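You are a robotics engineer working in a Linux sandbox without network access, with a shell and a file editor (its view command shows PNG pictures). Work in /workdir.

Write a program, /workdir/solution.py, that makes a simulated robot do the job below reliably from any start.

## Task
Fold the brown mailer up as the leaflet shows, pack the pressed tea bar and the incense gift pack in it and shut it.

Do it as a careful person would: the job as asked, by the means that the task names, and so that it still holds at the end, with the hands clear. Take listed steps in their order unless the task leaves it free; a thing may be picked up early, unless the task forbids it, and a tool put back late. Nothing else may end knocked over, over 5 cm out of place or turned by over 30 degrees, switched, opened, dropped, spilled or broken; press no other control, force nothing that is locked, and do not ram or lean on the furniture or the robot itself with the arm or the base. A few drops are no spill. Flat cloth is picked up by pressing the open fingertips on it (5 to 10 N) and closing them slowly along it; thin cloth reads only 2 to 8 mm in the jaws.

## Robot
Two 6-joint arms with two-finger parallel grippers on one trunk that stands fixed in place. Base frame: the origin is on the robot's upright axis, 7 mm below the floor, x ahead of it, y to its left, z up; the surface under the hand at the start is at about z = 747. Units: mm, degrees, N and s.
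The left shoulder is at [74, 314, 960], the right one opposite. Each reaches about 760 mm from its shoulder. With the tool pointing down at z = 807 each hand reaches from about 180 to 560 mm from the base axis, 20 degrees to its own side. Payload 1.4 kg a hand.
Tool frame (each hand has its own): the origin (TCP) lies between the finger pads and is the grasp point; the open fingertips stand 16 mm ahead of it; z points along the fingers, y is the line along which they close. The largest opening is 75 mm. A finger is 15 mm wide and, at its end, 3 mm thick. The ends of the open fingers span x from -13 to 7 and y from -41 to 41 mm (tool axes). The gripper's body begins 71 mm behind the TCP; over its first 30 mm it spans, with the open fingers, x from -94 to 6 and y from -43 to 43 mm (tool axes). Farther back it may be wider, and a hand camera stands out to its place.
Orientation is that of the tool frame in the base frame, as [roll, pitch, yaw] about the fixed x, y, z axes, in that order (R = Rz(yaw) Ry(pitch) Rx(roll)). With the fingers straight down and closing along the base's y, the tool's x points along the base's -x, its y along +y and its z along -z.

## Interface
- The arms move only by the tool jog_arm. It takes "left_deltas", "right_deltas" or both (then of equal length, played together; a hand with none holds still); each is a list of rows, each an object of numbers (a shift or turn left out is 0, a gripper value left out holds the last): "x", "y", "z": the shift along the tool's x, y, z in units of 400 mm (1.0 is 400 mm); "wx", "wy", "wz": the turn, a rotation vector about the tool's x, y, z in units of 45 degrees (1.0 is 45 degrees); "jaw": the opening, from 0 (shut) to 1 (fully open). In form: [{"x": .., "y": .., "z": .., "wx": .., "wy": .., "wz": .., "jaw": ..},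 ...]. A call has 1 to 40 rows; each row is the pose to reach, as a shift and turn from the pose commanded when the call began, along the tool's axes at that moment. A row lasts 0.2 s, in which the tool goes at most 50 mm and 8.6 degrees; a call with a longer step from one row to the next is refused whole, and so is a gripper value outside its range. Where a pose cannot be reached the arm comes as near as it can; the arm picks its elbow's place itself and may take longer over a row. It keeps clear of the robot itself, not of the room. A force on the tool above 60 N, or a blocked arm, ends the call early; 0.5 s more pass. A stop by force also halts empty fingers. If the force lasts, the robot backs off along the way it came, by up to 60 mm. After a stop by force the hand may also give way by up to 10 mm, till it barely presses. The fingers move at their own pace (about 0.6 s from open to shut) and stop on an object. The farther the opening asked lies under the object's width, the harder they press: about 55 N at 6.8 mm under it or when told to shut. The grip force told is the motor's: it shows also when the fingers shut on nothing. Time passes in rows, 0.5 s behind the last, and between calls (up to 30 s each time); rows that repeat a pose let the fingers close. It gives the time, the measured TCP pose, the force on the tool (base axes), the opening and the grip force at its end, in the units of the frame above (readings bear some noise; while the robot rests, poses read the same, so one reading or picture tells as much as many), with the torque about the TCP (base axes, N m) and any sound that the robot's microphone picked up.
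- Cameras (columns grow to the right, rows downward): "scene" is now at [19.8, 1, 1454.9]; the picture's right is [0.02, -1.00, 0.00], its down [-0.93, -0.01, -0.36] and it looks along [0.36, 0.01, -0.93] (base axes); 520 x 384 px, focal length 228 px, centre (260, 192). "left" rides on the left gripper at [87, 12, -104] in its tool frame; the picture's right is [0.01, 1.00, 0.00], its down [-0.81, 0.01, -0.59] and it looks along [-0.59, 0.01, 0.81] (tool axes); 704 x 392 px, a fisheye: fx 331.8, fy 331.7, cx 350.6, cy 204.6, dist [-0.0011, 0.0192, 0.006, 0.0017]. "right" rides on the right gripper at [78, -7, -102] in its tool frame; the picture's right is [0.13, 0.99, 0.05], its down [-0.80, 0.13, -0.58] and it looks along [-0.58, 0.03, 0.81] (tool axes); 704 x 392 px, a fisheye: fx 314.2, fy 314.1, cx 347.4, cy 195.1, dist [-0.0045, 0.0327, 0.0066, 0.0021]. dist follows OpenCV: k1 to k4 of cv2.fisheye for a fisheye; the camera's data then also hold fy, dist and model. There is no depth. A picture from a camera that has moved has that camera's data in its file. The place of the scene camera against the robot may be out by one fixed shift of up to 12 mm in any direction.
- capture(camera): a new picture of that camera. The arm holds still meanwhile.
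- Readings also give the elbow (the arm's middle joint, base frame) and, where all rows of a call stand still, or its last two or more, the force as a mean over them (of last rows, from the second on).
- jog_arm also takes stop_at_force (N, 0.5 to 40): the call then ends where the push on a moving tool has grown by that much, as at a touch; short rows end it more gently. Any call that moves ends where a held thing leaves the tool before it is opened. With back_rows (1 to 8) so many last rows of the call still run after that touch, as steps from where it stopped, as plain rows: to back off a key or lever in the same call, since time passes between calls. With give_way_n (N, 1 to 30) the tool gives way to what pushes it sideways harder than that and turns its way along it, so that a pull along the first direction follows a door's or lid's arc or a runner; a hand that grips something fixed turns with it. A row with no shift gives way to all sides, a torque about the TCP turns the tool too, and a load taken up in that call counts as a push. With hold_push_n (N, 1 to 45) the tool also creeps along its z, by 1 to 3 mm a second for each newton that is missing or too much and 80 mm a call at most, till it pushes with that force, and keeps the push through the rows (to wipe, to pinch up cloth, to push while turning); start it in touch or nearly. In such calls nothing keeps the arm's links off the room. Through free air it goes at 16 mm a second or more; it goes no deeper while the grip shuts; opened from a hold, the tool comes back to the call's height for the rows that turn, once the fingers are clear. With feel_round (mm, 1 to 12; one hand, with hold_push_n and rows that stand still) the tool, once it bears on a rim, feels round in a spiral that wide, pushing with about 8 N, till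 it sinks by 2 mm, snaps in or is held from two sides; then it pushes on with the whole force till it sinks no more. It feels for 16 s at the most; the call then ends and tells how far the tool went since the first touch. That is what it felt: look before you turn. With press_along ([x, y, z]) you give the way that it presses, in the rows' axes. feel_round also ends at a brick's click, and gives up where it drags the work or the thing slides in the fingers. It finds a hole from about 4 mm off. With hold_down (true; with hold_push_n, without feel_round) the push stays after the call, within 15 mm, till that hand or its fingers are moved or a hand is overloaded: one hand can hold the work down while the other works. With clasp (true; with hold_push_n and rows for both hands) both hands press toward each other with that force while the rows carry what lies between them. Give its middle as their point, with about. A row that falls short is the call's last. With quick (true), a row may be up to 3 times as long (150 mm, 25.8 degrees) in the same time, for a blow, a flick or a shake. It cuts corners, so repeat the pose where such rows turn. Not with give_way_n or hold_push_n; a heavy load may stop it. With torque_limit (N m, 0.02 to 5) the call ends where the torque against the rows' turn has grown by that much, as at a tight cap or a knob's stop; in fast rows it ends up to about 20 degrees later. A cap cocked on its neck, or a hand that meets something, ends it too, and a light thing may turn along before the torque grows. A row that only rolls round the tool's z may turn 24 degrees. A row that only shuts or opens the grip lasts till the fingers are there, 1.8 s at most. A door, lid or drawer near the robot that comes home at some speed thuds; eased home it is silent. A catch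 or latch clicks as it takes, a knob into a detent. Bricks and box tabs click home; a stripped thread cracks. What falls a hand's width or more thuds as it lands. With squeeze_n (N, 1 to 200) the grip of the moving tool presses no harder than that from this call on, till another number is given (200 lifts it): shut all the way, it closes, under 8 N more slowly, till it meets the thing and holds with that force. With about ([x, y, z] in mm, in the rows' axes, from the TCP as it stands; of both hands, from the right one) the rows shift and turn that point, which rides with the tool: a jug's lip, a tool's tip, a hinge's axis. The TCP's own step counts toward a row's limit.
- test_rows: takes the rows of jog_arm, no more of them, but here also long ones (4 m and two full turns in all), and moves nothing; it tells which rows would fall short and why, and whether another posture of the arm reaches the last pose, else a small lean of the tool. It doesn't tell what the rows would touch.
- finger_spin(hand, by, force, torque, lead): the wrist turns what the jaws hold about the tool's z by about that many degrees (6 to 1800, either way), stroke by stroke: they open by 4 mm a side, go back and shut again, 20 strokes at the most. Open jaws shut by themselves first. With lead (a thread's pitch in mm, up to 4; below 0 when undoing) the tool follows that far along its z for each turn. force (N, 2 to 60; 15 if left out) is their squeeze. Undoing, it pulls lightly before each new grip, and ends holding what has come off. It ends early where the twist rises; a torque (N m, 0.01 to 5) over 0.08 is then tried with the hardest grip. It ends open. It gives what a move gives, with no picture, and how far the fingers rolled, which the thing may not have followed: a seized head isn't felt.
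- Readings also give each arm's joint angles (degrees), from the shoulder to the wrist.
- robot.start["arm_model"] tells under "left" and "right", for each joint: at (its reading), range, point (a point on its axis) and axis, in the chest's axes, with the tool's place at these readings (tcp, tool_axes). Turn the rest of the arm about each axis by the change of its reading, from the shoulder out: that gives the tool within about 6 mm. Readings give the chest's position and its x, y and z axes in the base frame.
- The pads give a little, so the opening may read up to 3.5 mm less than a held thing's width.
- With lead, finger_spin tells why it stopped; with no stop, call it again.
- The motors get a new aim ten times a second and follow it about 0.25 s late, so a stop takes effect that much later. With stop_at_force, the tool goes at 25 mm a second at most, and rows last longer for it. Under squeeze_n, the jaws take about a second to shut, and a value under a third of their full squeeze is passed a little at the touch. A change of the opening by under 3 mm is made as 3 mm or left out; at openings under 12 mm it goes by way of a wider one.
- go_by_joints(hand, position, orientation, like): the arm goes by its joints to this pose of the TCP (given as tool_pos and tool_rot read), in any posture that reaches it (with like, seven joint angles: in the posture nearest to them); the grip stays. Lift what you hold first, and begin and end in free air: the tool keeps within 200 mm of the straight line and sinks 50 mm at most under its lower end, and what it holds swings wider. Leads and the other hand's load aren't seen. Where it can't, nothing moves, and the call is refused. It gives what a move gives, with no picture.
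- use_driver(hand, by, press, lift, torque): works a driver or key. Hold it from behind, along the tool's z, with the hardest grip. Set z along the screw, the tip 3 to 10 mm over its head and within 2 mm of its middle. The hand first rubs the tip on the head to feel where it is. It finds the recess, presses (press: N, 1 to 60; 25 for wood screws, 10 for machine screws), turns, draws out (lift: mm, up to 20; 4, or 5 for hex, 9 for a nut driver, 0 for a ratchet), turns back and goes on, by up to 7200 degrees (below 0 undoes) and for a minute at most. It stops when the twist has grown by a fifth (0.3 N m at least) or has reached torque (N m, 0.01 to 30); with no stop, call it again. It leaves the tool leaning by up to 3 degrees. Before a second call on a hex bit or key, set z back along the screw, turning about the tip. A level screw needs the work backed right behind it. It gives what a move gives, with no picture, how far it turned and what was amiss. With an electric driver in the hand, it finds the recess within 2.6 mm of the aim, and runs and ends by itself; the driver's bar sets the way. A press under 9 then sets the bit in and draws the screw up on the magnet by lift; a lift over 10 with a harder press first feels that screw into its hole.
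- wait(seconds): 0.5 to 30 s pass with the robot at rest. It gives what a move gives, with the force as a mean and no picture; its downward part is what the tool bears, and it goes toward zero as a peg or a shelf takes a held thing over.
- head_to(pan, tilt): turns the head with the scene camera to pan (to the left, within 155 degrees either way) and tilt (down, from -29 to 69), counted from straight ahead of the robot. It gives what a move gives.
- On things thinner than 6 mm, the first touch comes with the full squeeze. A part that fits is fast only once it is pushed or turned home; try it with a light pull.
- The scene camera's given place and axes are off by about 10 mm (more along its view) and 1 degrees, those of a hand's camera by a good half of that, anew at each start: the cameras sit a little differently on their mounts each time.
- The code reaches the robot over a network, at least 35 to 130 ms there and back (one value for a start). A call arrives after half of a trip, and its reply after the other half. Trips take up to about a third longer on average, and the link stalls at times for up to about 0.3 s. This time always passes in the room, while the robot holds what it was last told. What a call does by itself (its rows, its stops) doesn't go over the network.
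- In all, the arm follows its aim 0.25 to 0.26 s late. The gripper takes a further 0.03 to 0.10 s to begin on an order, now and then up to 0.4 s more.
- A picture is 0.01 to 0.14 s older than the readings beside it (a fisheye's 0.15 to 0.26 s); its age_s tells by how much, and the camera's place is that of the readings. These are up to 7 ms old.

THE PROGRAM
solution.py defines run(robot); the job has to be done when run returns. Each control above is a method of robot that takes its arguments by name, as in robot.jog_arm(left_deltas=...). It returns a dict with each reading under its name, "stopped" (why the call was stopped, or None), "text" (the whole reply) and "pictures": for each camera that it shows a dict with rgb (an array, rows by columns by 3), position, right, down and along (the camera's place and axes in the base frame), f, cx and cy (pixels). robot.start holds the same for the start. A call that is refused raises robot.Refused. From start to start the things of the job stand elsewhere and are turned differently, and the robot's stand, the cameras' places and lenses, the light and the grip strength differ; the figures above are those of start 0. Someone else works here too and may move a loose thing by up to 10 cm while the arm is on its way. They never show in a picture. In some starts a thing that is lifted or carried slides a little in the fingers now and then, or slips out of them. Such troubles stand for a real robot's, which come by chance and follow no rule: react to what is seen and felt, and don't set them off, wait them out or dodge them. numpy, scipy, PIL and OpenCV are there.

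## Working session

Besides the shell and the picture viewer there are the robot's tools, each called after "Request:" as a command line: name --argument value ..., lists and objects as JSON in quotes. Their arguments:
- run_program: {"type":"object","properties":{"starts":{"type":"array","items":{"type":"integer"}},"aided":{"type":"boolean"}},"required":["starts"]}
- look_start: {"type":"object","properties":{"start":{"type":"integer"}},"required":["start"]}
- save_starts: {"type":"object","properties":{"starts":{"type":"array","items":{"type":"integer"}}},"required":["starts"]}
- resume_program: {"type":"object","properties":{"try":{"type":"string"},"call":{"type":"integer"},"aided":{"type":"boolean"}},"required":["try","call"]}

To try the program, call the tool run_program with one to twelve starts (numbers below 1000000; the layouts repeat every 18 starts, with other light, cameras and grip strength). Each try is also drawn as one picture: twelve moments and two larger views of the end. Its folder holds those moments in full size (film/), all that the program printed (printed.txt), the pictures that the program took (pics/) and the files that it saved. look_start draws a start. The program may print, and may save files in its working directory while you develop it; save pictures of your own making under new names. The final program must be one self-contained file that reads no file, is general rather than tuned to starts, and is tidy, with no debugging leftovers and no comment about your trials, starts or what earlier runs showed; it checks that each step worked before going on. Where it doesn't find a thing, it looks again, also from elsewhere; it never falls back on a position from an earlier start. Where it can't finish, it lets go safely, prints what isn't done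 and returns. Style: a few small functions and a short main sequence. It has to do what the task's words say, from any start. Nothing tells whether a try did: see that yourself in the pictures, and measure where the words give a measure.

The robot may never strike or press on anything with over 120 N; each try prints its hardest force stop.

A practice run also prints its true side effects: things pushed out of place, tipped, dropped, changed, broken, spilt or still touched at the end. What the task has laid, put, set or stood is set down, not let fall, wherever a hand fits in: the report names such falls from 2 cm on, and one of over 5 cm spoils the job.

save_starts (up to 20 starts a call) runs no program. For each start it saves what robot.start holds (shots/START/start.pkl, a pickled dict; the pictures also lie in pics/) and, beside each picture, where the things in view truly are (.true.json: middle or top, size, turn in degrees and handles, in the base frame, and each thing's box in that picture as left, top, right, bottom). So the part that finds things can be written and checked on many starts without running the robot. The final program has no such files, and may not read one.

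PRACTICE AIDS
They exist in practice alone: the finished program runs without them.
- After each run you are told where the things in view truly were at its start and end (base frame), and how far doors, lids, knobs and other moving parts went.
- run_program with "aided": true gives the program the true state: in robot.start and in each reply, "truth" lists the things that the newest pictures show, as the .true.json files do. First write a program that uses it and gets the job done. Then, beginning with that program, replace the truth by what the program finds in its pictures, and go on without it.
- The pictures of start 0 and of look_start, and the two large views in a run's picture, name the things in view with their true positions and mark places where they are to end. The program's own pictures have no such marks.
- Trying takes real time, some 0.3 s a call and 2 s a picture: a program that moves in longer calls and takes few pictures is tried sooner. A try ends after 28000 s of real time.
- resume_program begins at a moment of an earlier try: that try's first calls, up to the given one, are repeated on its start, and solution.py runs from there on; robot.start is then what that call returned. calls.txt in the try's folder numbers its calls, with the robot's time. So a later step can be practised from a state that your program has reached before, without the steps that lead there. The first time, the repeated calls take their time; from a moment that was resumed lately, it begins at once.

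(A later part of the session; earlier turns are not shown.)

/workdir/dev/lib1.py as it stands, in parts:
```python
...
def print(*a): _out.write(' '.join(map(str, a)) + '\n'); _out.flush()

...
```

Request:
run_program --starts '[102,106,97,105,103,95,90,91,92,93]' --aided true

```text
start 102: the program ran to its end; ended at 1515 s after 689 calls; force stops 0; side effects: none; picture: runs/080_start102/film.png
truly, at the start (base frame, mm): brown mailer middle [407.0, -257.0, 749.0], turned 19.0 degrees; pressed tea bar middle [368.0, -503.0, 757.0], turned 9.0 degrees; brown mailer inside top [406.0, -253.0, 751.0], turned 19.0 degrees; incense gift pack middle [320.0, 243.0, 756.0], turned 13.0 degrees; brown mailer left outer wall middle [286.0, -297.0, 749.0], turned to -0.0 degrees (shut 90.0, open 0.0); brown mailer left wall top middle [255.0, -308.0, 749.0], turned to 0.0 degrees (shut 90.0, open 0.0); brown mailer left inner wall middle [224.0, -318.0, 749.0], turned to 0.0 degrees (shut 90.0, open 0.0); brown mailer left back ear middle [269.0, -217.0, 749.0], turned to 0.0 degrees (shut 90.0, open 0.0); brown mailer left front ear middle [321.0, -372.0, 749.0], turned to -0.0 degrees (shut 90.0, open 0.0); brown mailer left lid wing middle [252.0, -134.0, 749.0], turned to 0.0 degrees (shut 90.0, open 0.0); brown mailer back wall middle [381.0, -177.0, 749.0], turned to -0.0 degrees (shut 90.0, open 0.0); brown mailer front wall middle [434.0, -335.0, 749.0], turned to 0.0 degrees (shut 90.0, open 0.0); brown mailer lid middle [355.0, -100.0, 749.0], turned to -0.0 degrees (shut 90.0, open 0.0); brown mailer right back ear middle [494.0, -141.0, 749.0], turned to 0.0 degrees (shut 90.0, open 0.0); brown mailer tuck flap middle [330.0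, -26.0, 749.0], turned to -0.0 degrees (shut 90.0, open 0.0); brown mailer right outer wall middle [529.0, -216.0, 749.0], turned to -0.0 degrees (shut 90.0, open 0.0)
truly, at the end (base frame, mm): brown mailer left wall top middle [394.0, 108.0, 808.0], turned to 91.0 degrees (shut 90.0, open 0.0); brown mailer left outer wall middle [394.0, 111.0, 779.0], turned to 89.5 degrees (shut 90.0, open 0.0); brown mailer left inner wall middle [394.0, 104.0, 779.0], turned to 88.3 degrees (shut 90.0, open 0.0); brown mailer right wall top middle [398.0, -82.0, 809.0], turned to 89.9 degrees (shut 90.0, open 0.0); brown mailer right outer wall middle [398.0, -86.0, 779.0], turned to 89.5 degrees (shut 90.0, open 0.0); brown mailer right inner wall middle [398.0, -79.0, 780.0], turned to 89.5 degrees (shut 90.0, open 0.0); brown mailer right lid wing middle [399.0, -75.0, 785.0], turned to 89.0 degrees (shut 90.0, open 0.0); brown mailer front wall middle [341.0, 12.0, 779.0], turned to 89.2 degrees (shut 90.0, open 0.0); brown mailer lid middle [396.0, 13.0, 806.0], turned to 91.3 degrees (shut 90.0, open 0.0)
truly, parts that move: brown mailer left outer wall turns from 90 (shut) to 0 (open) degrees: -0 at the start, -0 to 90.6 on the way, 89.5 at the end; brown mailer left wall top turns from 90 (shut) to 0 (open) degrees: 0 at the start, 0 to 99.3 on the way, 91 at the end; brown mailer left inner wall turns from 90 (shut) to 0 (open) degrees: 0 at the start, 0 to 110.3 on the way, 88.3 at the end; brown mailer left back ear turns from 90 (shut) to 0 (open) degrees: 0 at the start, 0 to 143.1 on the way, 89.5 at the end; brown mailer left front ear turns from 90 (shut) to 0 (open) degrees: -0 at the start, -6.7 to 156.4 on the way, 89.5 at the end; brown mailer left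 lid wing turns from 90 (shut) to 0 (open) degrees: 0 at the start, -4.7 to 149.7 on the way, 89.4 at the end; brown mailer back wall turns from 90 (shut) to 0 (open) degrees: -0 at the start, -0 to 131.7 on the way, 91.2 at the end; brown mailer front wall turns from 90 (shut) to 0 (open) degrees: 0 at the start, 0 to 139.5 on the way, 89.2 at the end

start 106: the program ran to its end; ended at 1518 s after 712 calls; force stops 0; side effects: none; picture: runs/080_start106/film.png
truly, at the start (base frame, mm): brown mailer middle [481.0, -144.0, 743.0], turned -88.0 degrees; pressed tea bar middle [489.0, -467.0, 750.0], turned 70.0 degrees; brown mailer inside top [485.0, -144.0, 745.0], turned -88.0 degrees; incense gift pack middle [410.0, 185.0, 750.0], turned 140.0 degrees; brown mailer left front ear middle [395.0, -28.0, 743.0], turned to -0.0 degrees (shut 90.0, open 0.0); brown mailer front wall middle [397.0, -147.0, 743.0], turned to 0.0 degrees (shut 90.0, open 0.0); brown mailer left wall top middle [476.0, 16.0, 743.0], turned to 0.0 degrees (shut 90.0, open 0.0); brown mailer left outer wall middle [477.0, -16.0, 743.0], turned to -0.0 degrees (shut 90.0, open 0.0); brown mailer left inner wall middle [475.0, 49.0, 743.0], turned to 0.0 degrees (shut 90.0, open 0.0); brown mailer left back ear middle [559.0, -24.0, 743.0], turned to 0.0 degrees (shut 90.0, open 0.0); brown mailer right front ear middle [402.0, -265.0, 743.0], turned to -0.0 degrees (shut 90.0, open 0.0); brown mailer back wall middle [564.0, -142.0, 743.0], turned to -0.0 degrees (shut 90.0, open 0.0); brown mailer right inner wall middle [486.0, -337.0, 743.0], turned to 0.0 degrees (shut 90.0, open 0.0); brown mailer right outer wall middle [484.0, -272.0, 743.0], turned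 to -0.0 degrees (shut 90.0, open 0.0); brown mailer right wall top middle [485.0, -305.0, 743.0], turned to 0.0 degrees (shut 90.0, open 0.0); brown mailer left lid wing middle [644.0, -31.0, 743.0], turned to 0.0 degrees (shut 90.0, open 0.0)
truly, at the end (base frame, mm): brown mailer right wall top middle [385.0, -92.0, 802.0], turned to 89.8 degrees (shut 90.0, open 0.0); brown mailer left wall top middle [397.0, 98.0, 802.0], turned to 90.0 degrees (shut 90.0, open 0.0); brown mailer right outer wall middle [385.0, -95.0, 773.0], turned to 89.5 degrees (shut 90.0, open 0.0); brown mailer left outer wall middle [397.0, 101.0, 773.0], turned to 89.5 degrees (shut 90.0, open 0.0); brown mailer right inner wall middle [385.0, -88.0, 773.0], turned to 89.5 degrees (shut 90.0, open 0.0); brown mailer left inner wall middle [397.0, 94.0, 773.0], turned to 89.3 degrees (shut 90.0, open 0.0)
truly, parts that move: brown mailer left front ear turns from 90 (shut) to 0 (open) degrees: -0 at the start, -6.7 to 156 on the way, 89.5 at the end; brown mailer front wall turns from 90 (shut) to 0 (open) degrees: 0 at the start, 0 to 139.6 on the way, 89.2 at the end; brown mailer left wall top turns from 90 (shut) to 0 (open) degrees: 0 at the start, 0 to 99.4 on the way, 90 at the end; brown mailer left outer wall turns from 90 (shut) to 0 (open) degrees: -0 at the start, -0 to 90.6 on the way, 89.5 at the end; brown mailer left inner wall turns from 90 (shut) to 0 (open) degrees: 0 at the start, 0 to 109.7 on the way, 89.3 at the end; brown mailer left back ear turns from 90 (shut) to 0 (open) degrees: 0 at the start, 0 to 146.7 on the way, 89.5 at the end; brown mailer right front ear turns from 90 (shut) to 0 (open) degrees: -0 at the start, -6.7 to 151.4 on the way, 89.5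 at the end; brown mailer back wall turns from 90 (shut) to 0 (open) degrees: -0 at the start, -0.1 to 132.5 on the way, 91.2 at the end

start 97: the program ran to its end; ended at 1621 s after 748 calls; force stops 0; side effects: none; picture: runs/080_start97/film.png
truly, at the start (base frame, mm): brown mailer middle [358.0, -38.0, 736.0], turned -77.0 degrees; pressed tea bar middle [445.0, -325.0, 742.0], turned -177.0 degrees; brown mailer inside top [362.0, -37.0, 737.0], turned -77.0 degrees; incense gift pack middle [237.0, 241.0, 743.0], turned -143.0 degrees; brown mailer right inner wall middle [401.0, -227.0, 736.0], turned to 0.0 degrees (shut 90.0, open 0.0); brown mailer right wall top middle [394.0, -195.0, 736.0], turned to 0.0 degrees (shut 90.0, open 0.0); brown mailer right outer wall middle [386.0, -163.0, 736.0], turned to -0.0 degrees (shut 90.0, open 0.0); brown mailer right front ear middle [304.0, -172.0, 736.0], turned to -0.0 degrees (shut 90.0, open 0.0); brown mailer left wall top middle [322.0, 119.0, 736.0], turned to 0.0 degrees (shut 90.0, open 0.0); brown mailer left inner wall middle [315.0, 150.0, 736.0], turned to 0.0 degrees (shut 90.0, open 0.0); brown mailer left outer wall middle [329.0, 87.0, 736.0], turned to -0.0 degrees (shut 90.0, open 0.0); brown mailer left front ear middle [251.0, 59.0, 736.0], turned to -0.0 degrees (shut 90.0, open 0.0); brown mailer left back ear middle [411.0, 96.0, 736.0], turned to 0.0 degrees (shut 90.0, open 0.0); brown mailer right back ear middle [464.0, -136.0, 736.0], turned to 0.0 degrees (shut 90.0, open 0.0); brown mailer front wall middle [277.0, -57.0, 736.0], turned to 0.0 degrees (shut 90.0, open 0.0); brown mailer left lid wing middle [495.0, 104.0, 736.0], turned to 0.0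 degrees (shut 90.0, open 0.0)
truly, at the end (base frame, mm): brown mailer right wall top middle [390.0, -101.0, 795.0], turned to 91.0 degrees (shut 90.0, open 0.0); brown mailer right outer wall middle [390.0, -104.0, 766.0], turned to 89.5 degrees (shut 90.0, open 0.0); brown mailer left wall top middle [400.0, 90.0, 795.0], turned to 94.9 degrees (shut 90.0, open 0.0); brown mailer right inner wall middle [390.0, -97.0, 766.0], turned to 88.3 degrees (shut 90.0, open 0.0); brown mailer right lid wing middle [391.0, -93.0, 771.0], turned to 89.0 degrees (shut 90.0, open 0.0); brown mailer left outer wall middle [401.0, 93.0, 766.0], turned to 89.6 degrees (shut 90.0, open 0.0); brown mailer left inner wall middle [400.0, 86.0, 765.0], turned to 85.5 degrees (shut 90.0, open 0.0); brown mailer left lid wing middle [401.0, 82.0, 771.0], turned to 88.7 degrees (shut 90.0, open 0.0)
truly, parts that move: brown mailer right inner wall turns from 90 (shut) to 0 (open) degrees: 0 at the start, 0 to 111.5 on the way, 88.3 at the end; brown mailer right wall top turns from 90 (shut) to 0 (open) degrees: 0 at the start, 0 to 99.7 on the way, 91 at the end; brown mailer right outer wall turns from 90 (shut) to 0 (open) degrees: -0 at the start, -0 to 92.4 on the way, 89.5 at the end; brown mailer right front ear turns from 90 (shut) to 0 (open) degrees: -0 at the start, -6.9 to 148.6 on the way, 89.5 at the end; brown mailer left wall top turns from 90 (shut) to 0 (open) degrees: 0 at the start, 0 to 99.2 on the way, 94.9 at the end; brown mailer left inner wall turns from 90 (shut) to 0 (open) degrees: 0 at the start, 0 to 110.3 on the way, 85.5 at the end; brown mailer left outer wall turns from 90 (shut) to 0 (open) degrees: -0 at the start, -0 to 90.6 on the way, 89.6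 at the end; brown mailer left front ear turns from 90 (shut) to 0 (open) degrees: -0 at the start, -6.9 to 171.8 on the way, 90 at the end
Backing off: the side wall is not rolled in
Backing off: the pressed tea bar is not in the hand

start 105: the program ran to its end; ended at 1507 s after 698 calls; force stops 0; side effects: none; picture: runs/080_start105/film.png
truly, at the start (base frame, mm): brown mailer middle [311.0, -31.0, 749.0], turned -88.0 degrees; pressed tea bar middle [225.0, 351.0, 756.0], turned -180.0 degrees; brown mailer inside top [315.0, -31.0, 750.0], turned -88.0 degrees; incense gift pack middle [577.0, -173.0, 756.0], turned 33.0 degrees; brown mailer left inner wall middle [303.0, 162.0, 749.0], turned to 0.0 degrees (shut 90.0, open 0.0); brown mailer left wall top middle [304.0, 130.0, 749.0], turned to 0.0 degrees (shut 90.0, open 0.0); brown mailer left outer wall middle [306.0, 97.0, 749.0], turned to -0.0 degrees (shut 90.0, open 0.0); brown mailer left back ear middle [388.0, 91.0, 749.0], turned to 0.0 degrees (shut 90.0, open 0.0); brown mailer left front ear middle [224.0, 84.0, 749.0], turned to -0.0 degrees (shut 90.0, open 0.0); brown mailer left lid wing middle [472.0, 84.0, 749.0], turned to 0.0 degrees (shut 90.0, open 0.0); brown mailer back wall middle [394.0, -28.0, 749.0], turned to -0.0 degrees (shut 90.0, open 0.0); brown mailer front wall middle [228.0, -34.0, 749.0], turned to 0.0 degrees (shut 90.0, open 0.0); brown mailer right inner wall middle [318.0, -224.0, 749.0], turned to 0.0 degrees (shut 90.0, open 0.0); brown mailer lid middle [476.0, -24.0, 749.0], turned to -0.0 degrees (shut 90.0, open 0.0); brown mailer right wall top middle [317.0, -192.0, 749.0], turned to 0.0 degrees (shut 90.0, open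 0.0); leaflet middle [704.0, 214.0, 880.0], turned -79.0 degrees
truly, at the end (base frame, mm): brown mailer right wall top middle [398.0, -109.0, 808.0], turned to 90.9 degrees (shut 90.0, open 0.0); brown mailer right outer wall middle [398.0, -112.0, 779.0], turned to 89.5 degrees (shut 90.0, open 0.0); brown mailer right inner wall middle [398.0, -105.0, 779.0], turned to 88.4 degrees (shut 90.0, open 0.0); brown mailer right lid wing middle [399.0, -101.0, 784.0], turned to 89.7 degrees (shut 90.0, open 0.0); brown mailer left wall top middle [398.0, 82.0, 808.0], turned to 90.1 degrees (shut 90.0, open 0.0); brown mailer left outer wall middle [398.0, 85.0, 779.0], turned to 89.5 degrees (shut 90.0, open 0.0); brown mailer left inner wall middle [398.0, 78.0, 779.0], turned to 89.2 degrees (shut 90.0, open 0.0); brown mailer left lid wing middle [399.0, 74.0, 784.0], turned to 89.0 degrees (shut 90.0, open 0.0); brown mailer front wall middle [344.0, -13.0, 778.0], turned to 89.2 degrees (shut 90.0, open 0.0); brown mailer lid middle [399.0, -14.0, 806.0], turned to 91.3 degrees (shut 90.0, open 0.0)
truly, parts that move: brown mailer left inner wall turns from 90 (shut) to 0 (open) degrees: 0 at the start, 0 to 108.5 on the way, 89.2 at the end; brown mailer left wall top turns from 90 (shut) to 0 (open) degrees: 0 at the start, 0 to 99.6 on the way, 90.1 at the end; brown mailer left outer wall turns from 90 (shut) to 0 (open) degrees: -0 at the start, -0.2 to 90.5 on the way, 89.5 at the end; brown mailer left back ear turns from 90 (shut) to 0 (open) degrees: 0 at the start, 0 to 140.6 on the way, 89.5 at the end; brown mailer left front ear turns from 90 (shut) to 0 (open) degrees: -0 at the start, -4.1 to 154.5 on the way, 89.5 at the end; brown mailer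 left lid wing turns from 90 (shut) to 0 (open) degrees: 0 at the start, -3.4 to 147.9 on the way, 89 at the end; brown mailer back wall turns from 90 (shut) to 0 (open) degrees: -0 at the start, -0 to 128.6 on the way, 91.2 at the end; brown mailer front wall turns from 90 (shut) to 0 (open) degrees: 0 at the start, 0 to 137.7 on the way, 89.2 at the end
Backing off: the pressed tea bar is not in the hand

start 103: the program ran to its end; ended at 1557 s after 724 calls; force stops 0; side effects: none; picture: runs/080_start103/film.png
truly, at the start (base frame, mm): brown mailer middle [443.0, 61.0, 744.0], turned -100.0 degrees; pressed tea bar middle [401.0, 354.0, 750.0], turned -172.0 degrees; brown mailer inside top [447.0, 60.0, 745.0], turned -100.0 degrees; incense gift pack middle [426.0, -336.0, 750.0], turned -45.0 degrees; brown mailer front wall middle [361.0, 76.0, 744.0], turned to 0.0 degrees (shut 90.0, open 0.0); brown mailer left front ear middle [383.0, 192.0, 744.0], turned to -0.0 degrees (shut 90.0, open 0.0); brown mailer right front ear middle [341.0, -41.0, 744.0], turned to -0.0 degrees (shut 90.0, open 0.0); brown mailer right inner wall middle [409.0, -129.0, 744.0], turned to 0.0 degrees (shut 90.0, open 0.0); brown mailer left outer wall middle [466.0, 187.0, 744.0], turned to -0.0 degrees (shut 90.0, open 0.0); brown mailer right wall top middle [415.0, -97.0, 744.0], turned to 0.0 degrees (shut 90.0, open 0.0); brown mailer right outer wall middle [420.0, -65.0, 744.0], turned to -0.0 degrees (shut 90.0, open 0.0); brown mailer left wall top middle [471.0, 219.0, 744.0], turned to 0.0 degrees (shut 90.0, open 0.0); brown mailer left inner wall middle [477.0, 251.0, 744.0], turned to 0.0 degrees (shut 90.0, open 0.0); brown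 mailer right back ear middle [503.0, -70.0, 744.0], turned to 0.0 degrees (shut 90.0, open 0.0); brown mailer back wall middle [525.0, 46.0, 744.0], turned to -0.0 degrees (shut 90.0, open 0.0); brown mailer left back ear middle [545.0, 163.0, 744.0], turned to 0.0 degrees (shut 90.0, open 0.0)
truly, at the end (base frame, mm): brown mailer right wall top middle [383.0, -99.0, 803.0], turned to 90.2 degrees (shut 90.0, open 0.0); brown mailer left wall top middle [392.0, 91.0, 803.0], turned to 92.6 degrees (shut 90.0, open 0.0); brown mailer right outer wall middle [383.0, -102.0, 774.0], turned to 89.5 degrees (shut 90.0, open 0.0); brown mailer left outer wall middle [393.0, 94.0, 774.0], turned to 89.5 degrees (shut 90.0, open 0.0); brown mailer right inner wall middle [384.0, -95.0, 774.0], turned to 89.1 degrees (shut 90.0, open 0.0); brown mailer right lid wing middle [385.0, -91.0, 779.0], turned to 89.0 degrees (shut 90.0, open 0.0); brown mailer left inner wall middle [392.0, 87.0, 774.0], turned to 86.7 degrees (shut 90.0, open 0.0); brown mailer left lid wing middle [393.0, 83.0, 779.0], turned to 89.0 degrees (shut 90.0, open 0.0)
truly, parts that move: brown mailer front wall turns from 90 (shut) to 0 (open) degrees: 0 at the start, 0 to 136.8 on the way, 89.3 at the end; brown mailer left front ear turns from 90 (shut) to 0 (open) degrees: -0 at the start, -2.9 to 151.7 on the way, 89.5 at the end; brown mailer right front ear turns from 90 (shut) to 0 (open) degrees: -0 at the start, -2.9 to 146.9 on the way, 89.5 at the end; brown mailer right inner wall turns from 90 (shut) to 0 (open) degrees: 0 at the start, 0 to 110.7 on the way, 89.1 at the end; brown mailer left outer wall turns from 90 (shut) to 0 (open) degrees: -0 at the start, -0 to 90.7 on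 the way, 89.5 at the end; brown mailer right wall top turns from 90 (shut) to 0 (open) degrees: 0 at the start, -0.1 to 99.1 on the way, 90.2 at the end; brown mailer right outer wall turns from 90 (shut) to 0 (open) degrees: -0 at the start, -0 to 93.2 on the way, 89.5 at the end; brown mailer left wall top turns from 90 (shut) to 0 (open) degrees: 0 at the start, 0 to 99.5 on the way, 92.6 at the end
Backing off: the incense gift pack is not in the hand
Backing off: the pressed tea bar is not in the hand

start 95: the program ran to its end; ended at 1438 s after 654 calls; force stops 0; side effects: none; picture: runs/080_start95/film.png
truly, at the start (base frame, mm): brown mailer middle [474.0, 10.0, 732.0], turned 140.0 degrees; pressed tea bar middle [391.0, -323.0, 739.0], turned 26.0 degrees; brown mailer inside top [472.0, 6.0, 733.0], turned 140.0 degrees; incense gift pack middle [259.0, 338.0, 739.0], turned 53.0 degrees; brown mailer lid middle [368.0, -118.0, 732.0], turned to -0.0 degrees (shut 90.0, open 0.0); brown mailer tuck flap middle [318.0, -178.0, 732.0], turned to -0.0 degrees (shut 90.0, open 0.0); brown mailer left lid wing middle [452.0, -187.0, 732.0], turned to 0.0 degrees (shut 90.0, open 0.0); brown mailer back wall middle [421.0, -55.0, 732.0], turned to -0.0 degrees (shut 90.0, open 0.0); brown mailer right lid wing middle [285.0, -49.0, 732.0], turned to 0.0 degrees (shut 90.0, open 0.0); brown mailer left back ear middle [513.0, -129.0, 732.0], turned to 0.0 degrees (shut 90.0, open 0.0); brown mailer right back ear middle [330.0, 22.0, 732.0], turned to 0.0 degrees (shut 90.0, open 0.0); brown mailer right inner wall middle [325.0, 133.0, 732.0], turned to 0.0 degrees (shut 90.0, open 0.0); brown mailer right wall top middle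 [350.0, 112.0, 732.0], turned to 0.0 degrees (shut 90.0, open 0.0); brown mailer right outer wall middle [376.0, 91.0, 732.0], turned to -0.0 degrees (shut 90.0, open 0.0); brown mailer left outer wall middle [573.0, -72.0, 732.0], turned to -0.0 degrees (shut 90.0, open 0.0); brown mailer right front ear middle [435.0, 148.0, 732.0], turned to -0.0 degrees (shut 90.0, open 0.0)
truly, at the end (base frame, mm): brown mailer right wall top middle [391.0, -91.0, 791.0], turned to 90.7 degrees (shut 90.0, open 0.0); brown mailer left wall top middle [395.0, 99.0, 790.0], turned to 94.5 degrees (shut 90.0, open 0.0); brown mailer right outer wall middle [391.0, -95.0, 761.0], turned to 89.5 degrees (shut 90.0, open 0.0); brown mailer left outer wall middle [395.0, 102.0, 761.0], turned to 89.6 degrees (shut 90.0, open 0.0); brown mailer right inner wall middle [391.0, -88.0, 762.0], turned to 88.6 degrees (shut 90.0, open 0.0); brown mailer right lid wing middle [392.0, -82.0, 767.0], turned to 91.8 degrees (shut 90.0, open 0.0); brown mailer left inner wall middle [395.0, 95.0, 761.0], turned to 85.2 degrees (shut 90.0, open 0.0); brown mailer left lid wing middle [396.0, 91.0, 767.0], turned to 88.6 degrees (shut 90.0, open 0.0)
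truly, parts that move: brown mailer lid turns from 90 (shut) to 0 (open) degrees: -0 at the start, -5.9 to 91.3 on the way, 91.3 at the end; brown mailer tuck flap turns from 90 (shut) to 0 (open) degrees: -0 at the start, -0 to 119 on the way, 88.3 at the end; brown mailer left lid wing turns from 90 (shut) to 0 (open) degrees: 0 at the start, -14.9 to 148.7 on the way, 88.6 at the end; brown mailer back wall turns from 90 (shut) to 0 (open) degrees: -0 at the start, -0 to 131.1 on the way, 91.2 at the end; brown mailer right lid wing turns from 90 (shut) to 0 (open) degrees: 0 at the start, 0 to 154.3 on the way, 91.8 at the end; brown mailer left back ear turns from 90 (shut) to 0 (open) degrees: 0 at the start, 0 to 147.3 on the way, 89.5 at the end; brown mailer right back ear turns from 90 (shut) to 0 (open) degrees: 0 at the start, 0 to 145.6 on the way, 89.5 at the end; brown mailer right inner wall turns from 90 (shut) to 0 (open) degrees: 0 at the start, 0 to 109.5 on the way, 88.6 at the end

start 90: the program ran to its end; ended at 1208 s after 571 calls; force stops 0; side effects: none; picture: runs/080_start90/film.png
truly, at the start (base frame, mm): brown mailer middle [326.0, 63.0, 749.0], turned -89.0 degrees; pressed tea bar middle [373.0, 350.0, 755.0], turned -83.0 degrees; brown mailer inside top [330.0, 63.0, 750.0], turned -89.0 degrees; incense gift pack middle [337.0, -251.0, 755.0], turned 53.0 degrees; brown mailer right wall top middle [330.0, -98.0, 749.0], turned to 0.0 degrees (shut 90.0, open 0.0); brown mailer left inner wall middle [322.0, 256.0, 749.0], turned to 0.0 degrees (shut 90.0, open 0.0); brown mailer right inner wall middle [331.0, -130.0, 749.0], turned to 0.0 degrees (shut 90.0, open 0.0); brown mailer right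 outer wall middle [329.0, -65.0, 749.0], turned to -0.0 degrees (shut 90.0, open 0.0); brown mailer left wall top middle [323.0, 224.0, 749.0], turned to 0.0 degrees (shut 90.0, open 0.0); brown mailer left outer wall middle [323.0, 191.0, 749.0], turned to -0.0 degrees (shut 90.0, open 0.0); brown mailer right front ear middle [247.0, -58.0, 749.0], turned to -0.0 degrees (shut 90.0, open 0.0); brown mailer left back ear middle [406.0, 183.0, 749.0], turned to 0.0 degrees (shut 90.0, open 0.0); brown mailer right back ear middle [411.0, -54.0, 749.0], turned to 0.0 degrees (shut 90.0, open 0.0); brown mailer left front ear middle [242.0, 180.0, 749.0], turned to -0.0 degrees (shut 90.0, open 0.0); brown mailer left lid wing middle [490.0, 175.0, 749.0], turned to 0.0 degrees (shut 90.0, open 0.0); brown mailer front wall middle [243.0, 61.0, 749.0], turned to 0.0 degrees (shut 90.0, open 0.0)
truly, at the end (base frame, mm): brown mailer middle [396.0, 105.0, 749.0], turned -100.0 degrees; pressed tea bar middle [396.0, 416.0, 755.0], turned 0.0 degrees; brown mailer inside top [400.0, 105.0, 750.0], turned -100.0 degrees; incense gift pack middle [384.0, -410.0, 755.0], turned 0.0 degrees; brown mailer left lid wing middle [511.0, 195.0, 852.0], turned to 1.4 degrees (shut 90.0, open 0.0); brown mailer left back ear middle [456.0, 194.0, 784.0], turned to 84.0 degrees (shut 90.0, open 0.0); brown mailer left front ear middle [374.0, 201.0, 782.0], turned to 100.5 degrees (shut 90.0, open 0.0); brown mailer left inner wall middle [430.0, 295.0, 749.0], turned to 0.2 degrees (shut 90.0, open 0.0); brown mailer left wall top middle [425.0, 264.0, 749.0], turned to 0.3 degrees (shut 90.0, open 0.0); brown mailer left outer wall middle [419.0, 231.0, 749.0], turned to 0.0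 degrees (shut 90.0, open 0.0); brown mailer lid middle [492.0, 88.0, 851.0], turned to 0.7 degrees (shut 90.0, open 0.0); brown mailer tuck flap middle [514.0, 84.0, 926.0], turned to 18.9 degrees (shut 90.0, open 0.0); brown mailer front wall middle [336.0, 116.0, 777.0], turned to 74.8 degrees (shut 90.0, open 0.0); brown mailer back wall middle [461.0, 94.0, 776.0], turned to 66.7 degrees (shut 90.0, open 0.0); brown mailer right inner wall middle [369.0, -49.0, 824.0], turned to 1.4 degrees (shut 90.0, open 0.0); brown mailer right lid wing middle [473.0, -19.0, 852.0], turned to 0.6 degrees (shut 90.0, open 0.0)
truly, parts that move: brown mailer right wall top turns from 90 (shut) to 0 (open) degrees: 0 at the start, -0.1 to 7.5 on the way, 1.4 at the end; brown mailer left inner wall turns from 90 (shut) to 0 (open) degrees: 0 at the start, 0 to 0.2 on the way, 0.2 at the end; brown mailer right inner wall turns from 90 (shut) to 0 (open) degrees: 0 at the start, 0 to 5.2 on the way, 1.4 at the end; brown mailer right outer wall turns from 90 (shut) to 0 (open) degrees: -0 at the start, -0 to 92.3 on the way, 51.5 at the end; brown mailer left wall top turns from 90 (shut) to 0 (open) degrees: 0 at the start, 0 to 0.4 on the way, 0.3 at the end; brown mailer left outer wall turns from 90 (shut) to 0 (open) degrees: -0 at the start, -0 to 7.4 on the way, 0 at the end; brown mailer right front ear turns from 90 (shut) to 0 (open) degrees: -0 at the start, -6.9 to 153.3 on the way, 91.2 at the end; brown mailer left back ear turns from 90 (shut) to 0 (open) degrees: 0 at the start, 0 to 139.9 on the way, 84 at the end
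Backing off: the side wall is not rolled in
Backing off: the side wall is not rolled in
Backing off: the side wall is not rolled in
Backing off: the side wall is not rolled in

start 91: the program ran to its end; ended at 1490 s after 664 calls; force stops 0; side effects: none; picture: runs/080_start91/film.png
truly, at the start (base frame, mm): brown mailer middle [406.0, -38.0, 742.0], turned 14.0 degrees; pressed tea bar middle [395.0, -266.0, 749.0], turned 169.0 degrees; brown mailer inside top [405.0, -34.0, 744.0], turned 14.0 degrees; incense gift pack middle [306.0, 420.0, 750.0], turned -38.0 degrees; brown mailer left lid wing middle [259.0, 96.0, 742.0], turned to 0.0 degrees (shut 90.0, open 0.0); brown mailer lid middle [364.0, 122.0, 742.0], turned to -0.0 degrees (shut 90.0, open 0.0); brown mailer tuck flap middle [345.0, 198.0, 742.0], turned to -0.0 degrees (shut 90.0, open 0.0); brown mailer back wall middle [385.0, 43.0, 742.0], turned to -0.0 degrees (shut 90.0, open 0.0); brown mailer left back ear middle [270.0, 12.0, 742.0], turned to 0.0 degrees (shut 90.0, open 0.0); brown mailer right lid wing middle [469.0, 150.0, 742.0], turned to 0.0 degrees (shut 90.0, open 0.0); brown mailer left outer wall middle [282.0, -70.0, 742.0], turned to -0.0 degrees (shut 90.0, open 0.0); brown mailer right back ear middle [500.0, 71.0, 742.0], turned to 0.0 degrees (shut 90.0, open 0.0); brown mailer left wall top middle [250.0, -78.0, 742.0], turned to 0.0 degrees (shut 90.0, open 0.0); brown mailer left inner wall middle [219.0, -86.0, 742.0], turned to 0.0 degrees (shut 90.0, open 0.0); brown mailer right outer wall middle [529.0, -6.0, 742.0], turned to -0.0 degrees (shut 90.0, open 0.0); brown mailer left front ear middle [311.0, -147.0, 742.0], turned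 to -0.0 degrees (shut 90.0, open 0.0)
truly, at the end (base frame, mm): brown mailer right wall top middle [385.0, -99.0, 801.0], turned to 90.7 degrees (shut 90.0, open 0.0); brown mailer left wall top middle [393.0, 91.0, 801.0], turned to 90.5 degrees (shut 90.0, open 0.0); brown mailer right outer wall middle [384.0, -102.0, 772.0], turned to 89.5 degrees (shut 90.0, open 0.0); brown mailer right inner wall middle [385.0, -95.0, 772.0], turned to 88.6 degrees (shut 90.0, open 0.0); brown mailer right lid wing middle [386.0, -91.0, 777.0], turned to 89.0 degrees (shut 90.0, open 0.0); brown mailer left outer wall middle [394.0, 95.0, 772.0], turned to 89.5 degrees (shut 90.0, open 0.0); brown mailer left inner wall middle [393.0, 88.0, 772.0], turned to 88.8 degrees (shut 90.0, open 0.0)
truly, parts that move: brown mailer left lid wing turns from 90 (shut) to 0 (open) degrees: 0 at the start, -12.9 to 149.9 on the way, 89.1 at the end; brown mailer lid turns from 90 (shut) to 0 (open) degrees: -0 at the start, -5.8 to 91.3 on the way, 91.2 at the end; brown mailer tuck flap turns from 90 (shut) to 0 (open) degrees: -0 at the start, -0 to 116.4 on the way, 88.3 at the end; brown mailer back wall turns from 90 (shut) to 0 (open) degrees: -0 at the start, -0 to 132.6 on the way, 91.2 at the end; brown mailer left back ear turns from 90 (shut) to 0 (open) degrees: 0 at the start, 0 to 141.8 on the way, 89.5 at the end; brown mailer right lid wing turns from 90 (shut) to 0 (open) degrees: 0 at the start, 0 to 152.7 on the way, 89 at the end; brown mailer left outer wall turns from 90 (shut) to 0 (open) degrees: -0 at the start, -0 to 90.6 on the way, 89.5 at the end; brown mailer right back ear turns from 90 (shut) to 0 (open) degrees: 0 at the start, 0 to 142.3 on the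 way, 89.5 at the end

start 92: the program ran to its end; ended at 1435 s after 658 calls; force stops 0; side effects: none; picture: runs/080_start92/film.png
truly, at the start (base frame, mm): brown mailer middle [444.0, -54.0, 750.0], turned -170.0 degrees; pressed tea bar middle [344.0, 205.0, 757.0], turned -137.0 degrees; brown mailer inside top [444.0, -58.0, 751.0], turned -170.0 degrees; incense gift pack middle [316.0, -364.0, 757.0], turned -124.0 degrees; brown mailer right lid wing middle [364.0, -235.0, 750.0], turned to 0.0 degrees (shut 90.0, open 0.0); brown mailer right back ear middle [340.0, -154.0, 750.0], turned to 0.0 degrees (shut 90.0, open 0.0); brown mailer right front ear middle [313.0, 8.0, 750.0], turned to -0.0 degrees (shut 90.0, open 0.0); brown mailer front wall middle [430.0, 29.0, 750.0], turned to 0.0 degrees (shut 90.0, open 0.0); brown mailer lid middle [471.0, -217.0, 750.0], turned to -0.0 degrees (shut 90.0, open 0.0); brown mailer right outer wall middle [317.0, -75.0, 750.0], turned to -0.0 degrees (shut 90.0, open 0.0); brown mailer right wall top middle [285.0, -80.0, 750.0], turned to 0.0 degrees (shut 90.0, open 0.0); brown mailer right inner wall middle [253.0, -86.0, 750.0], turned to 0.0 degrees (shut 90.0, open 0.0); brown mailer back wall middle [458.0, -136.0, 750.0], turned to -0.0 degrees (shut 90.0, open 0.0); brown mailer tuck flap middle [484.0, -294.0, 750.0], turned to -0.0 degrees (shut 90.0, open 0.0); brown mailer left front ear middle [547.0, 47.0, 750.0], turned to -0.0 degrees (shut 90.0, open 0.0); brown mailer left lid wing middle [578.0, -199.0, 750.0], turned to 0.0 degrees (shut 90.0, open 0.0)
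truly, at the end (base frame, mm): brown mailer right wall top middle [392.0, -99.0, 809.0], turned to 90.7 degrees (shut 90.0, open 0.0); brown mailer left wall top middle [397.0, 92.0, 809.0], turned to 90.6 degrees (shut 90.0, open 0.0); brown mailer right outer wall middle [392.0, -102.0, 780.0], turned to 89.5 degrees (shut 90.0, open 0.0); brown mailer left outer wall middle [398.0, 95.0, 780.0], turned to 89.5 degrees (shut 90.0, open 0.0); brown mailer right inner wall middle [392.0, -95.0, 780.0], turned to 88.6 degrees (shut 90.0, open 0.0); brown mailer right lid wing middle [393.0, -91.0, 785.0], turned to 89.4 degrees (shut 90.0, open 0.0); brown mailer left inner wall middle [397.0, 88.0, 780.0], turned to 88.7 degrees (shut 90.0, open 0.0)
truly, parts that move: brown mailer right lid wing turns from 90 (shut) to 0 (open) degrees: 0 at the start, 0 to 151.5 on the way, 89.4 at the end; brown mailer right back ear turns from 90 (shut) to 0 (open) degrees: 0 at the start, 0 to 140.3 on the way, 89.5 at the end; brown mailer right front ear turns from 90 (shut) to 0 (open) degrees: -0 at the start, -6.5 to 149.9 on the way, 89.5 at the end; brown mailer front wall turns from 90 (shut) to 0 (open) degrees: 0 at the start, 0 to 139.2 on the way, 89.3 at the end; brown mailer lid turns from 90 (shut) to 0 (open) degrees: -0 at the start, -7.6 to 91.5 on the way, 91.4 at the end; brown mailer right outer wall turns from 90 (shut) to 0 (open) degrees: -0 at the start, -0 to 92.8 on the way, 89.5 at the end; brown mailer right wall top turns from 90 (shut) to 0 (open) degrees: 0 at the start, 0 to 99.4 on the way, 90.7 at the end; brown mailer right inner wall turns from 90 (shut) to 0 (open) degrees: 0 at the start, 0 to 117.1 on the way, 88.6 at the end

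start 93: the program ran to its end; ended at 1519 s after 697 calls; force stops 0; side effects: none; picture: runs/080_start93/film.png
truly, at the start (base frame, mm): brown mailer middle [305.0, -127.0, 742.0], turned -110.0 degrees; pressed tea bar middle [335.0, -452.0, 749.0], turned -140.0 degrees; brown mailer inside top [309.0, -129.0, 744.0], turned -110.0 degrees; incense gift pack middle [317.0, 190.0, 750.0], turned 128.0 degrees; brown mailer left front ear middle [267.0, 12.0, 742.0], turned to -0.0 degrees (shut 90.0, open 0.0); brown mailer left outer wall middle [348.0, -7.0, 742.0], turned to -0.0 degrees (shut 90.0, open 0.0); brown mailer left wall top middle [359.0, 24.0, 742.0], turned to 0.0 degrees (shut 90.0, open 0.0); brown mailer left inner wall middle [370.0, 55.0, 742.0], turned to 0.0 degrees (shut 90.0, open 0.0); brown mailer front wall middle [227.0, -99.0, 742.0], turned to 0.0 degrees (shut 90.0, open 0.0); brown mailer left back ear middle [422.0, -43.0, 742.0], turned to 0.0 degrees (shut 90.0, open 0.0); brown mailer right back ear middle [343.0, -267.0, 742.0], turned to 0.0 degrees (shut 90.0, open 0.0); brown mailer right wall top middle [251.0, -279.0, 742.0], turned to 0.0 degrees (shut 90.0, open 0.0); brown mailer right outer wall middle [262.0, -248.0, 742.0], turned to -0.0 degrees (shut 90.0, open 0.0); brown mailer right inner wall middle [240.0, -309.0, 742.0], turned to 0.0 degrees (shut 90.0, open 0.0); brown mailer right lid wing middle [425.0, -285.0, 742.0], turned to 0.0 degrees (shut 90.0, open 0.0); brown mailer back wall middle [384.0, -155.0, 742.0], turned to -0.0 degrees (shut 90.0, open 0.0)
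truly, at the end (base frame, mm): brown mailer right wall top middle [405.0, -100.0, 801.0], turned to 91.4 degrees (shut 90.0, open 0.0); brown mailer left wall top middle [404.0, 91.0, 801.0], turned to 93.2 degrees (shut 90.0, open 0.0); brown mailer right outer wall middle [405.0, -103.0, 772.0], turned to 89.5 degrees (shut 90.0, open 0.0); brown mailer right inner wall middle [405.0, -96.0, 772.0], turned to 87.9 degrees (shut 90.0, open 0.0); brown mailer left outer wall middle [404.0, 94.0, 772.0], turned to 89.6 degrees (shut 90.0, open 0.0); brown mailer right lid wing middle [406.0, -92.0, 777.0], turned to 89.0 degrees (shut 90.0, open 0.0); brown mailer left inner wall middle [404.0, 87.0, 772.0], turned to 86.2 degrees (shut 90.0, open 0.0)
truly, parts that move: brown mailer left front ear turns from 90 (shut) to 0 (open) degrees: -0 at the start, -6.6 to 157.3 on the way, 89.9 at the end; brown mailer left outer wall turns from 90 (shut) to 0 (open) degrees: -0 at the start, -0 to 90.6 on the way, 89.6 at the end; brown mailer left wall top turns from 90 (shut) to 0 (open) degrees: 0 at the start, 0 to 99.4 on the way, 93.2 at the end; brown mailer left inner wall turns from 90 (shut) to 0 (open) degrees: 0 at the start, 0 to 112 on the way, 86.2 at the end; brown mailer front wall turns from 90 (shut) to 0 (open) degrees: 0 at the start, 0 to 139.3 on the way, 89.2 at the end; brown mailer left back ear turns from 90 (shut) to 0 (open) degrees: 0 at the start, 0 to 143.9 on the way, 90 at the end; brown mailer right back ear turns from 90 (shut) to 0 (open) degrees: 0 at the start, 0 to 142.8 on the way, 89.5 at the end; brown mailer right wall top turns from 90 (shut) to 0 (open) degrees: 0 at the start, 0 to 99 on the way, 91.4 at the end
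```

```bash
cd /workdir && ./oe 080 | grep -v "^runs" | cut -c1-70; ./oo 080_start90 | sed -n '/raise_side/,$p' | cut -c1-170 | head -24
```

```text
END 689 | true F=89 B=91 Lid=91 Tk=88 Rfe=90 Rbe=90 Ro=90 Rt=90 Ri=90 
END 724 | true F=89 B=91 Lid=92 Tk=88 Rfe=90 Rbe=90 Ro=90 Rt=90 Ri=89 
END 698 | true F=89 B=91 Lid=91 Tk=88 Rfe=90 Rbe=90 Ro=90 Rt=91 Ri=88 
END 712 | true F=89 B=91 Lid=91 Tk=88 Rfe=90 Rbe=90 Ro=90 Rt=90 Ri=90 
    raise Trouble('the tabs of a side wall do not go into their slots'
<run_path>.Trouble: the tabs of a side wall do not go into their slots
END 571 | true F=75 B=67 Tk=19 Rfe=91 Rbe=84 Ro=52 Lfe=100 Lbe=84
END 664 | true F=89 B=91 Lid=91 Tk=88 Rfe=90 Rbe=90 Ro=90 Rt=91 Ri=89 
END 658 | true F=89 B=91 Lid=91 Tk=88 Rfe=90 Rbe=90 Ro=90 Rt=91 Ri=89 
END 697 | true F=89 B=91 Lid=91 Tk=88 Rfe=90 Rbe=90 Ro=90 Rt=91 Ri=88 
END 654 | true F=89 B=91 Lid=91 Tk=88 Rfe=90 Rbe=90 Ro=90 Rt=91 Ri=89 
END 748 | true F=89 B=91 Lid=91 Tk=88 Rfe=90 Rbe=90 Ro=90 Rt=91 Ri=88 
> raise_side 1 @358  look 375 p101 (807, [0, 0, 0]) [397.1 6.6] -89 err [0.1 1.6] 0.0 | F=84 Ro=51
> press_ears -1 @377  glance 369 [6.8 -1. 0. ] -88.9 ('F', 87, 90) ('B', 81, 80)
> bend_side 1 @387 > roll_side 1 @394 MISHAP the side wall is not rolled in
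 look 414 p108 (773, [0, 0, 0]) [409.8 111.2] -94 err [0.8 1.2] 0.5 | F=71 Lfe=101
carry left [-25, -1] 4
 look 427 p112 (821, [0, 0, 0]) [395.7 0.3] -90 err [0.7 1.3] -0.1 | F=84
> press_ears -1 @429  glance 380 [5.9 -1.1 0. ] -90.1 ('F', 87, 90) ('B', 83, 81)
> bend_side 1 @439 > roll_side 1 @446 450 r[104. -0.2 23.5] F[6 0 4] g28.6/0 | Lbe=138 Lfe=144 Rt=2.1 B=89 F=75 Ro=70 Rbe=88 Lo=0 Lid=3 Rw=-1 M(395, 75, 749, -95, 0) the 
451 r[100.3 -1.6 20. ] F[4 -1 3] g24.3/0 | Lfe=148 Lbe=135 M(394, 74, 749, -95, 0) the left forearm leant on something, up to 7 N
452 r[94.7 -9.5 21.6] F[-1 0 0] g0.0/43 | Lfe=149 Ro=65 Lbe=114 Rbe=84 B=73 Rw=1 M(388, 70, 749, -97, 0) the left forearm leant on something, up to 5 N
MISHAP the side wall is not rolled in
 look 466 p119 (803, [0, 0, 0]) [398.5 106.5] -99 err [0.5 1.5] 0.5 | F=74
carry left [-25, -1] 4
 look 479 p123 (810, [0, 0, 0]) [395.4 -1.3] -90 err [0.4 0.7] -0.2 | F=84
> press_ears -1 @481  glance 373 [5.3 -0.9 0. ] -89.7 ('F', 87, 89) ('B', 83, 82)
> bend_side 1 @491 > roll_side 1 @498 MISHAP the side wall is not rolled in
 look 518 p130 (762, [0, 0, 0]) [402.6 106.2] -100 err [-0.4 1.2] 0.4 | F=76
carry left [-25, -1] 4
 look 531 p134 (809, [0, 0, 0]) [394.1 -0.6] -90 err [1.1 1.4] -0.3 | F=84
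> press_ears -1 @533  glance 376 [4.4 -1.7 0. ] -90.3 ('F', 87, 90) ('B', 83, 82)
> bend_side 1 @544 > roll_side 1 @551 554 r[100.3 -1.4 27.5] F[7 -3 3] g38.5/0 | Lfe=145 Lbe=137 F=78 Ro=71 B=86 Rbe=87 Lo=0 Rw=-2 Lid=1 M(386, 71, 749, -95, 0) the left 
555 r[105.8 1.6 23. ] F[7 -2 3] g28.6/0 | Lbe=135 Rt=2.1 F=76 B=85 the left forearm leant on something, up to 6 N
556 r[102.6 -1.2 19.2] F[3 0 2] g24.3/0 | Ro=70 M(385, 70, 749, -95, 0) the left forearm leant on something, up to 5 N
MISHAP the side wall is not rolled in
```

```bash
cd /workdir && ./a 080_start90 378 399; echo; ./oo 080_start97 | grep -B3 -A4 "not rolled" | cut -c1-150
```

```text
378 l[-168.1 7.5 102.4] F[1 0 0] g59.0/0 | 
380 l[-77.4 6.5 71.8] F[0 -1 2] g59.0/0 | 
381 l[-78.4 7. 60.9] F[-1 0 4] g58.9/0 | B=73 M(405, 5, 749, -89, 0)
382 l[-79.2 6.8 56.9] F[-2 1 10] g44.5/0 | F=85 B=76
383 l[-79.6 5.9 53.5] F[-2 1 17] g31.7/0 | F=90 B=81
384 l[-78.2 5.9 56.3] F[1 3 12] g32.0/0 | 
385 l[-78.6 5.7 56.1] F[0 4 12] g31.9/0 | Lbe=82 F=90 B=80
 glance 369 [6.8 -1. 0. ] -88.9 ('F', 87, 90) ('B', 81, 80)
> bend_side 1 @387
388 r[112.2 -9.8 88.1] F[1 0 -2] g0.0/42 | Ro=83 Rbe=88
389 r[113. -13. 71.5] F[2 2 0] g34.2/0 | Rt=6.3 Ri=4.0 Ro=90 Rbe=90
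390 r[104.4 -19.4 62.2] F[3 -1 0] g34.0/0 | Lfe=107 Lbe=90 Rfe=93 F=91 B=81 M(397, 14, 749, -94, 0)
391 r[100. -21.8 53.9] F[5 -3 8] g37.3/0 | Rt=3.2 Ri=1.5 Lfe=120 Lbe=98 Rbe=91 F=93 B=83 M(395, 21, 749, -95, 0)
392 r[114. -42.1 12.9] F[1 -1 5] g34.4/0 | Lfe=128 Ro=68 Rt=1.4 Rbe=85 B=83 M(398, 26, 749, -92, 0)
393 | 
394 l[-81.6 -7.3 52. ] F[-1 1 16] g25.7/0 | Lfe=127 Lbe=90 B=83
> roll_side 1 @394
395 r[96.7 -13.9 38.1] F[4 0 -2] g49.3/0 | Lfe=136 Ro=90 Lbe=92 Rbe=91 M(407, 33, 749, -87, 0)
396 r[94.1 -2.5 39.6] F[6 -2 4] g46.1/0 | Lfe=142 Rt=7.5 Lbe=95 Ri=5.2 M(413, 38, 749, -83, 0)
397 r[85.3 -10. 24.5] F[2 -1 1] g39.2/0 | Lfe=166 Ro=85 Rt=3.0 Rfe=92 F=80 Rbe=89 Ri=2.4 Lbe=88 Lo=0 B=85 Rw=-1 M(401, 65, 749, -88, 0)
398 r[89.3 -7.3 18.1] F[2 -1 0] g29.5/0 | Ro=83
399 r[89. -7.8 16.7] F[-1 0 0] g24.5/0 | 

> press_ears -1 @375  glance 292 [4.1 -1.4 0. ] -89.6 ('F', 85, 91) ('B', 81, 80)
> bend_side 1 @388 > roll_side 1 @395 398 r[81.2 0.9 29.2] F[2 0 -1] g39.4/0 | Lfe=165 Rt=5.0 F=78 Lbe=84 Ri=3.6 Rbe=90 Lo=0 B=90 Rw=0 M(409, 57, 736,
399 r[89.9 -10.1 17. ] F[3 -2 0] g28.9/0 | Lfe=172 Rfe=90 Rt=3.8 Lbe=83 B=89 M(402, 54, 736, -84, 0) the left forearm leant on something, up to 7 N
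MISHAP the side wall is not rolled in
 look 415 p103 (654, [0, 0, 0]) [395.9 103.6] -92 err [-3.1 1.6] -0.3 Tk=4 Rt=5 | F=76 Lfe=101
carry left [-25, -1] 4
 look 428 p107 (691, [0, 0, 0]) [393.1 -0.2] -90 err [-2.9 0.8] -0.1 Tk=4 Rt=5 | F=84
> press_ears -1 @430  glance 311 [4.9 -0.9 0. ] -90.4 ('F', 83, 88) ('B', 84, 84)
```

```bash
cd /workdir && cat > tmp/slide.py <<'E'
import sys,re,glob
for pat in sys.argv[1:]:
  for d in sorted(glob.glob('/workdir/runs/'+pat+'_*')):
    try: L=open(d+'/all.txt').read().split('\n')
    except: continue
    M=None;o=[];on=0;n=0
    for l in L:
        m=re.search(r'M\((-?\d+), (-?\d+)',l)
        if m: M=int(m[2])
        if l.startswith('> bend_side 1'): on=1;M0=M;o.append('|');n=0
        elif l.startswith(('> press_home','MISHAP')): on=0
        elif on and re.match(r'\d+ r',l) and n<12: o.append('%d'%(M-M0));n+=1
    if o: print(d[14:].ljust(13),' '.join(o)[:70])
E
python3 tmp/slide.py 069 070 076 080
```

```text
069_start30   | 0 0 0 1 1 1 1 1 3 4 -3 -3
069_start33   | 0 0 0 0 0 0 0 0 0 0 -1 -1
069_start34   | 0 0 0 0 0 -1 -1 -1 -1 -1 -6 -7
069_start48   | 0 0 0 0 0 0 0 0 0 0 -1 -1
069_start51   | 0 0 0 0 0 0 0 0 0 0 0 0
069_start52   | 0 0 0 0 0 0 0 0 0 0 0 -1
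070_start36   | 0 0 0 1 1 0 1 1 1 1 -1 -2
070_start37   | 0 0 0 0 0 0 0 0 0 0 -2 -2
070_start38   | 0 0 0 0 0 0 0 0 0 0 0 0
070_start39   | 0 0 0 0 0 0 0 1 1 3 -14 -13
070_start40   | 0 0 3 14 18 24 29 44 44 44 44 44 | 0 0 0 0 0 -2 -2 -2 -2 -2 -20 -18
070_start41   | 0 0 0 0 0 0 0 0 0 0 -1 -1
070_start42   | 0 0 0 0 0 0 0 0 0 0 -2 -2
070_start43   | 0 0 0 0 0 0 0 0 0 0 -5 -5
070_start44   | 0 0 0 0 0 0 0 0 0 0 0 0
070_start45   | 0 0 0 0 0 0 0 0 0 1 0 -1
076_start102  | 0 0 0 0 0 0 0 1 2 2 -18 -13
076_start107  | 0 0 0 0 0 0 0 0 0 0 -1 -1
080_start102  | 0 0 0 0 0 0 0 1 1 1 -3 -3
080_start103  | 0 0 0 0 0 0 0 0 0 0 0 0
080_start105  | 0 0 0 0 0 0 0 0 0 0 -6 -6
080_start106  | 0 0 0 0 0 0 0 0 0 0 -1 -1
080_start90   | 0 0 9 16 21 28 33 60 60 60 60 60 | 0 0 11 14 30 31 33 40 76 75 71 71
080_start91   | 0 0 0 0 0 -1 -1 -1 -1 -1 -5 -5
080_start92   | 0 0 0 0 0 0 0 1 1 1 0 0
080_start93   | 0 0 0 0 0 0 0 0 0 0 -1 -1
080_start95   | 0 0 0 0 0 0 0 0 0 0 -1 -1
080_start97   | 0 0 0 11 16 29 47 52 49 49 48 48 | 0 0 0 0 0 0 1 1 1 1 -4 -4
```

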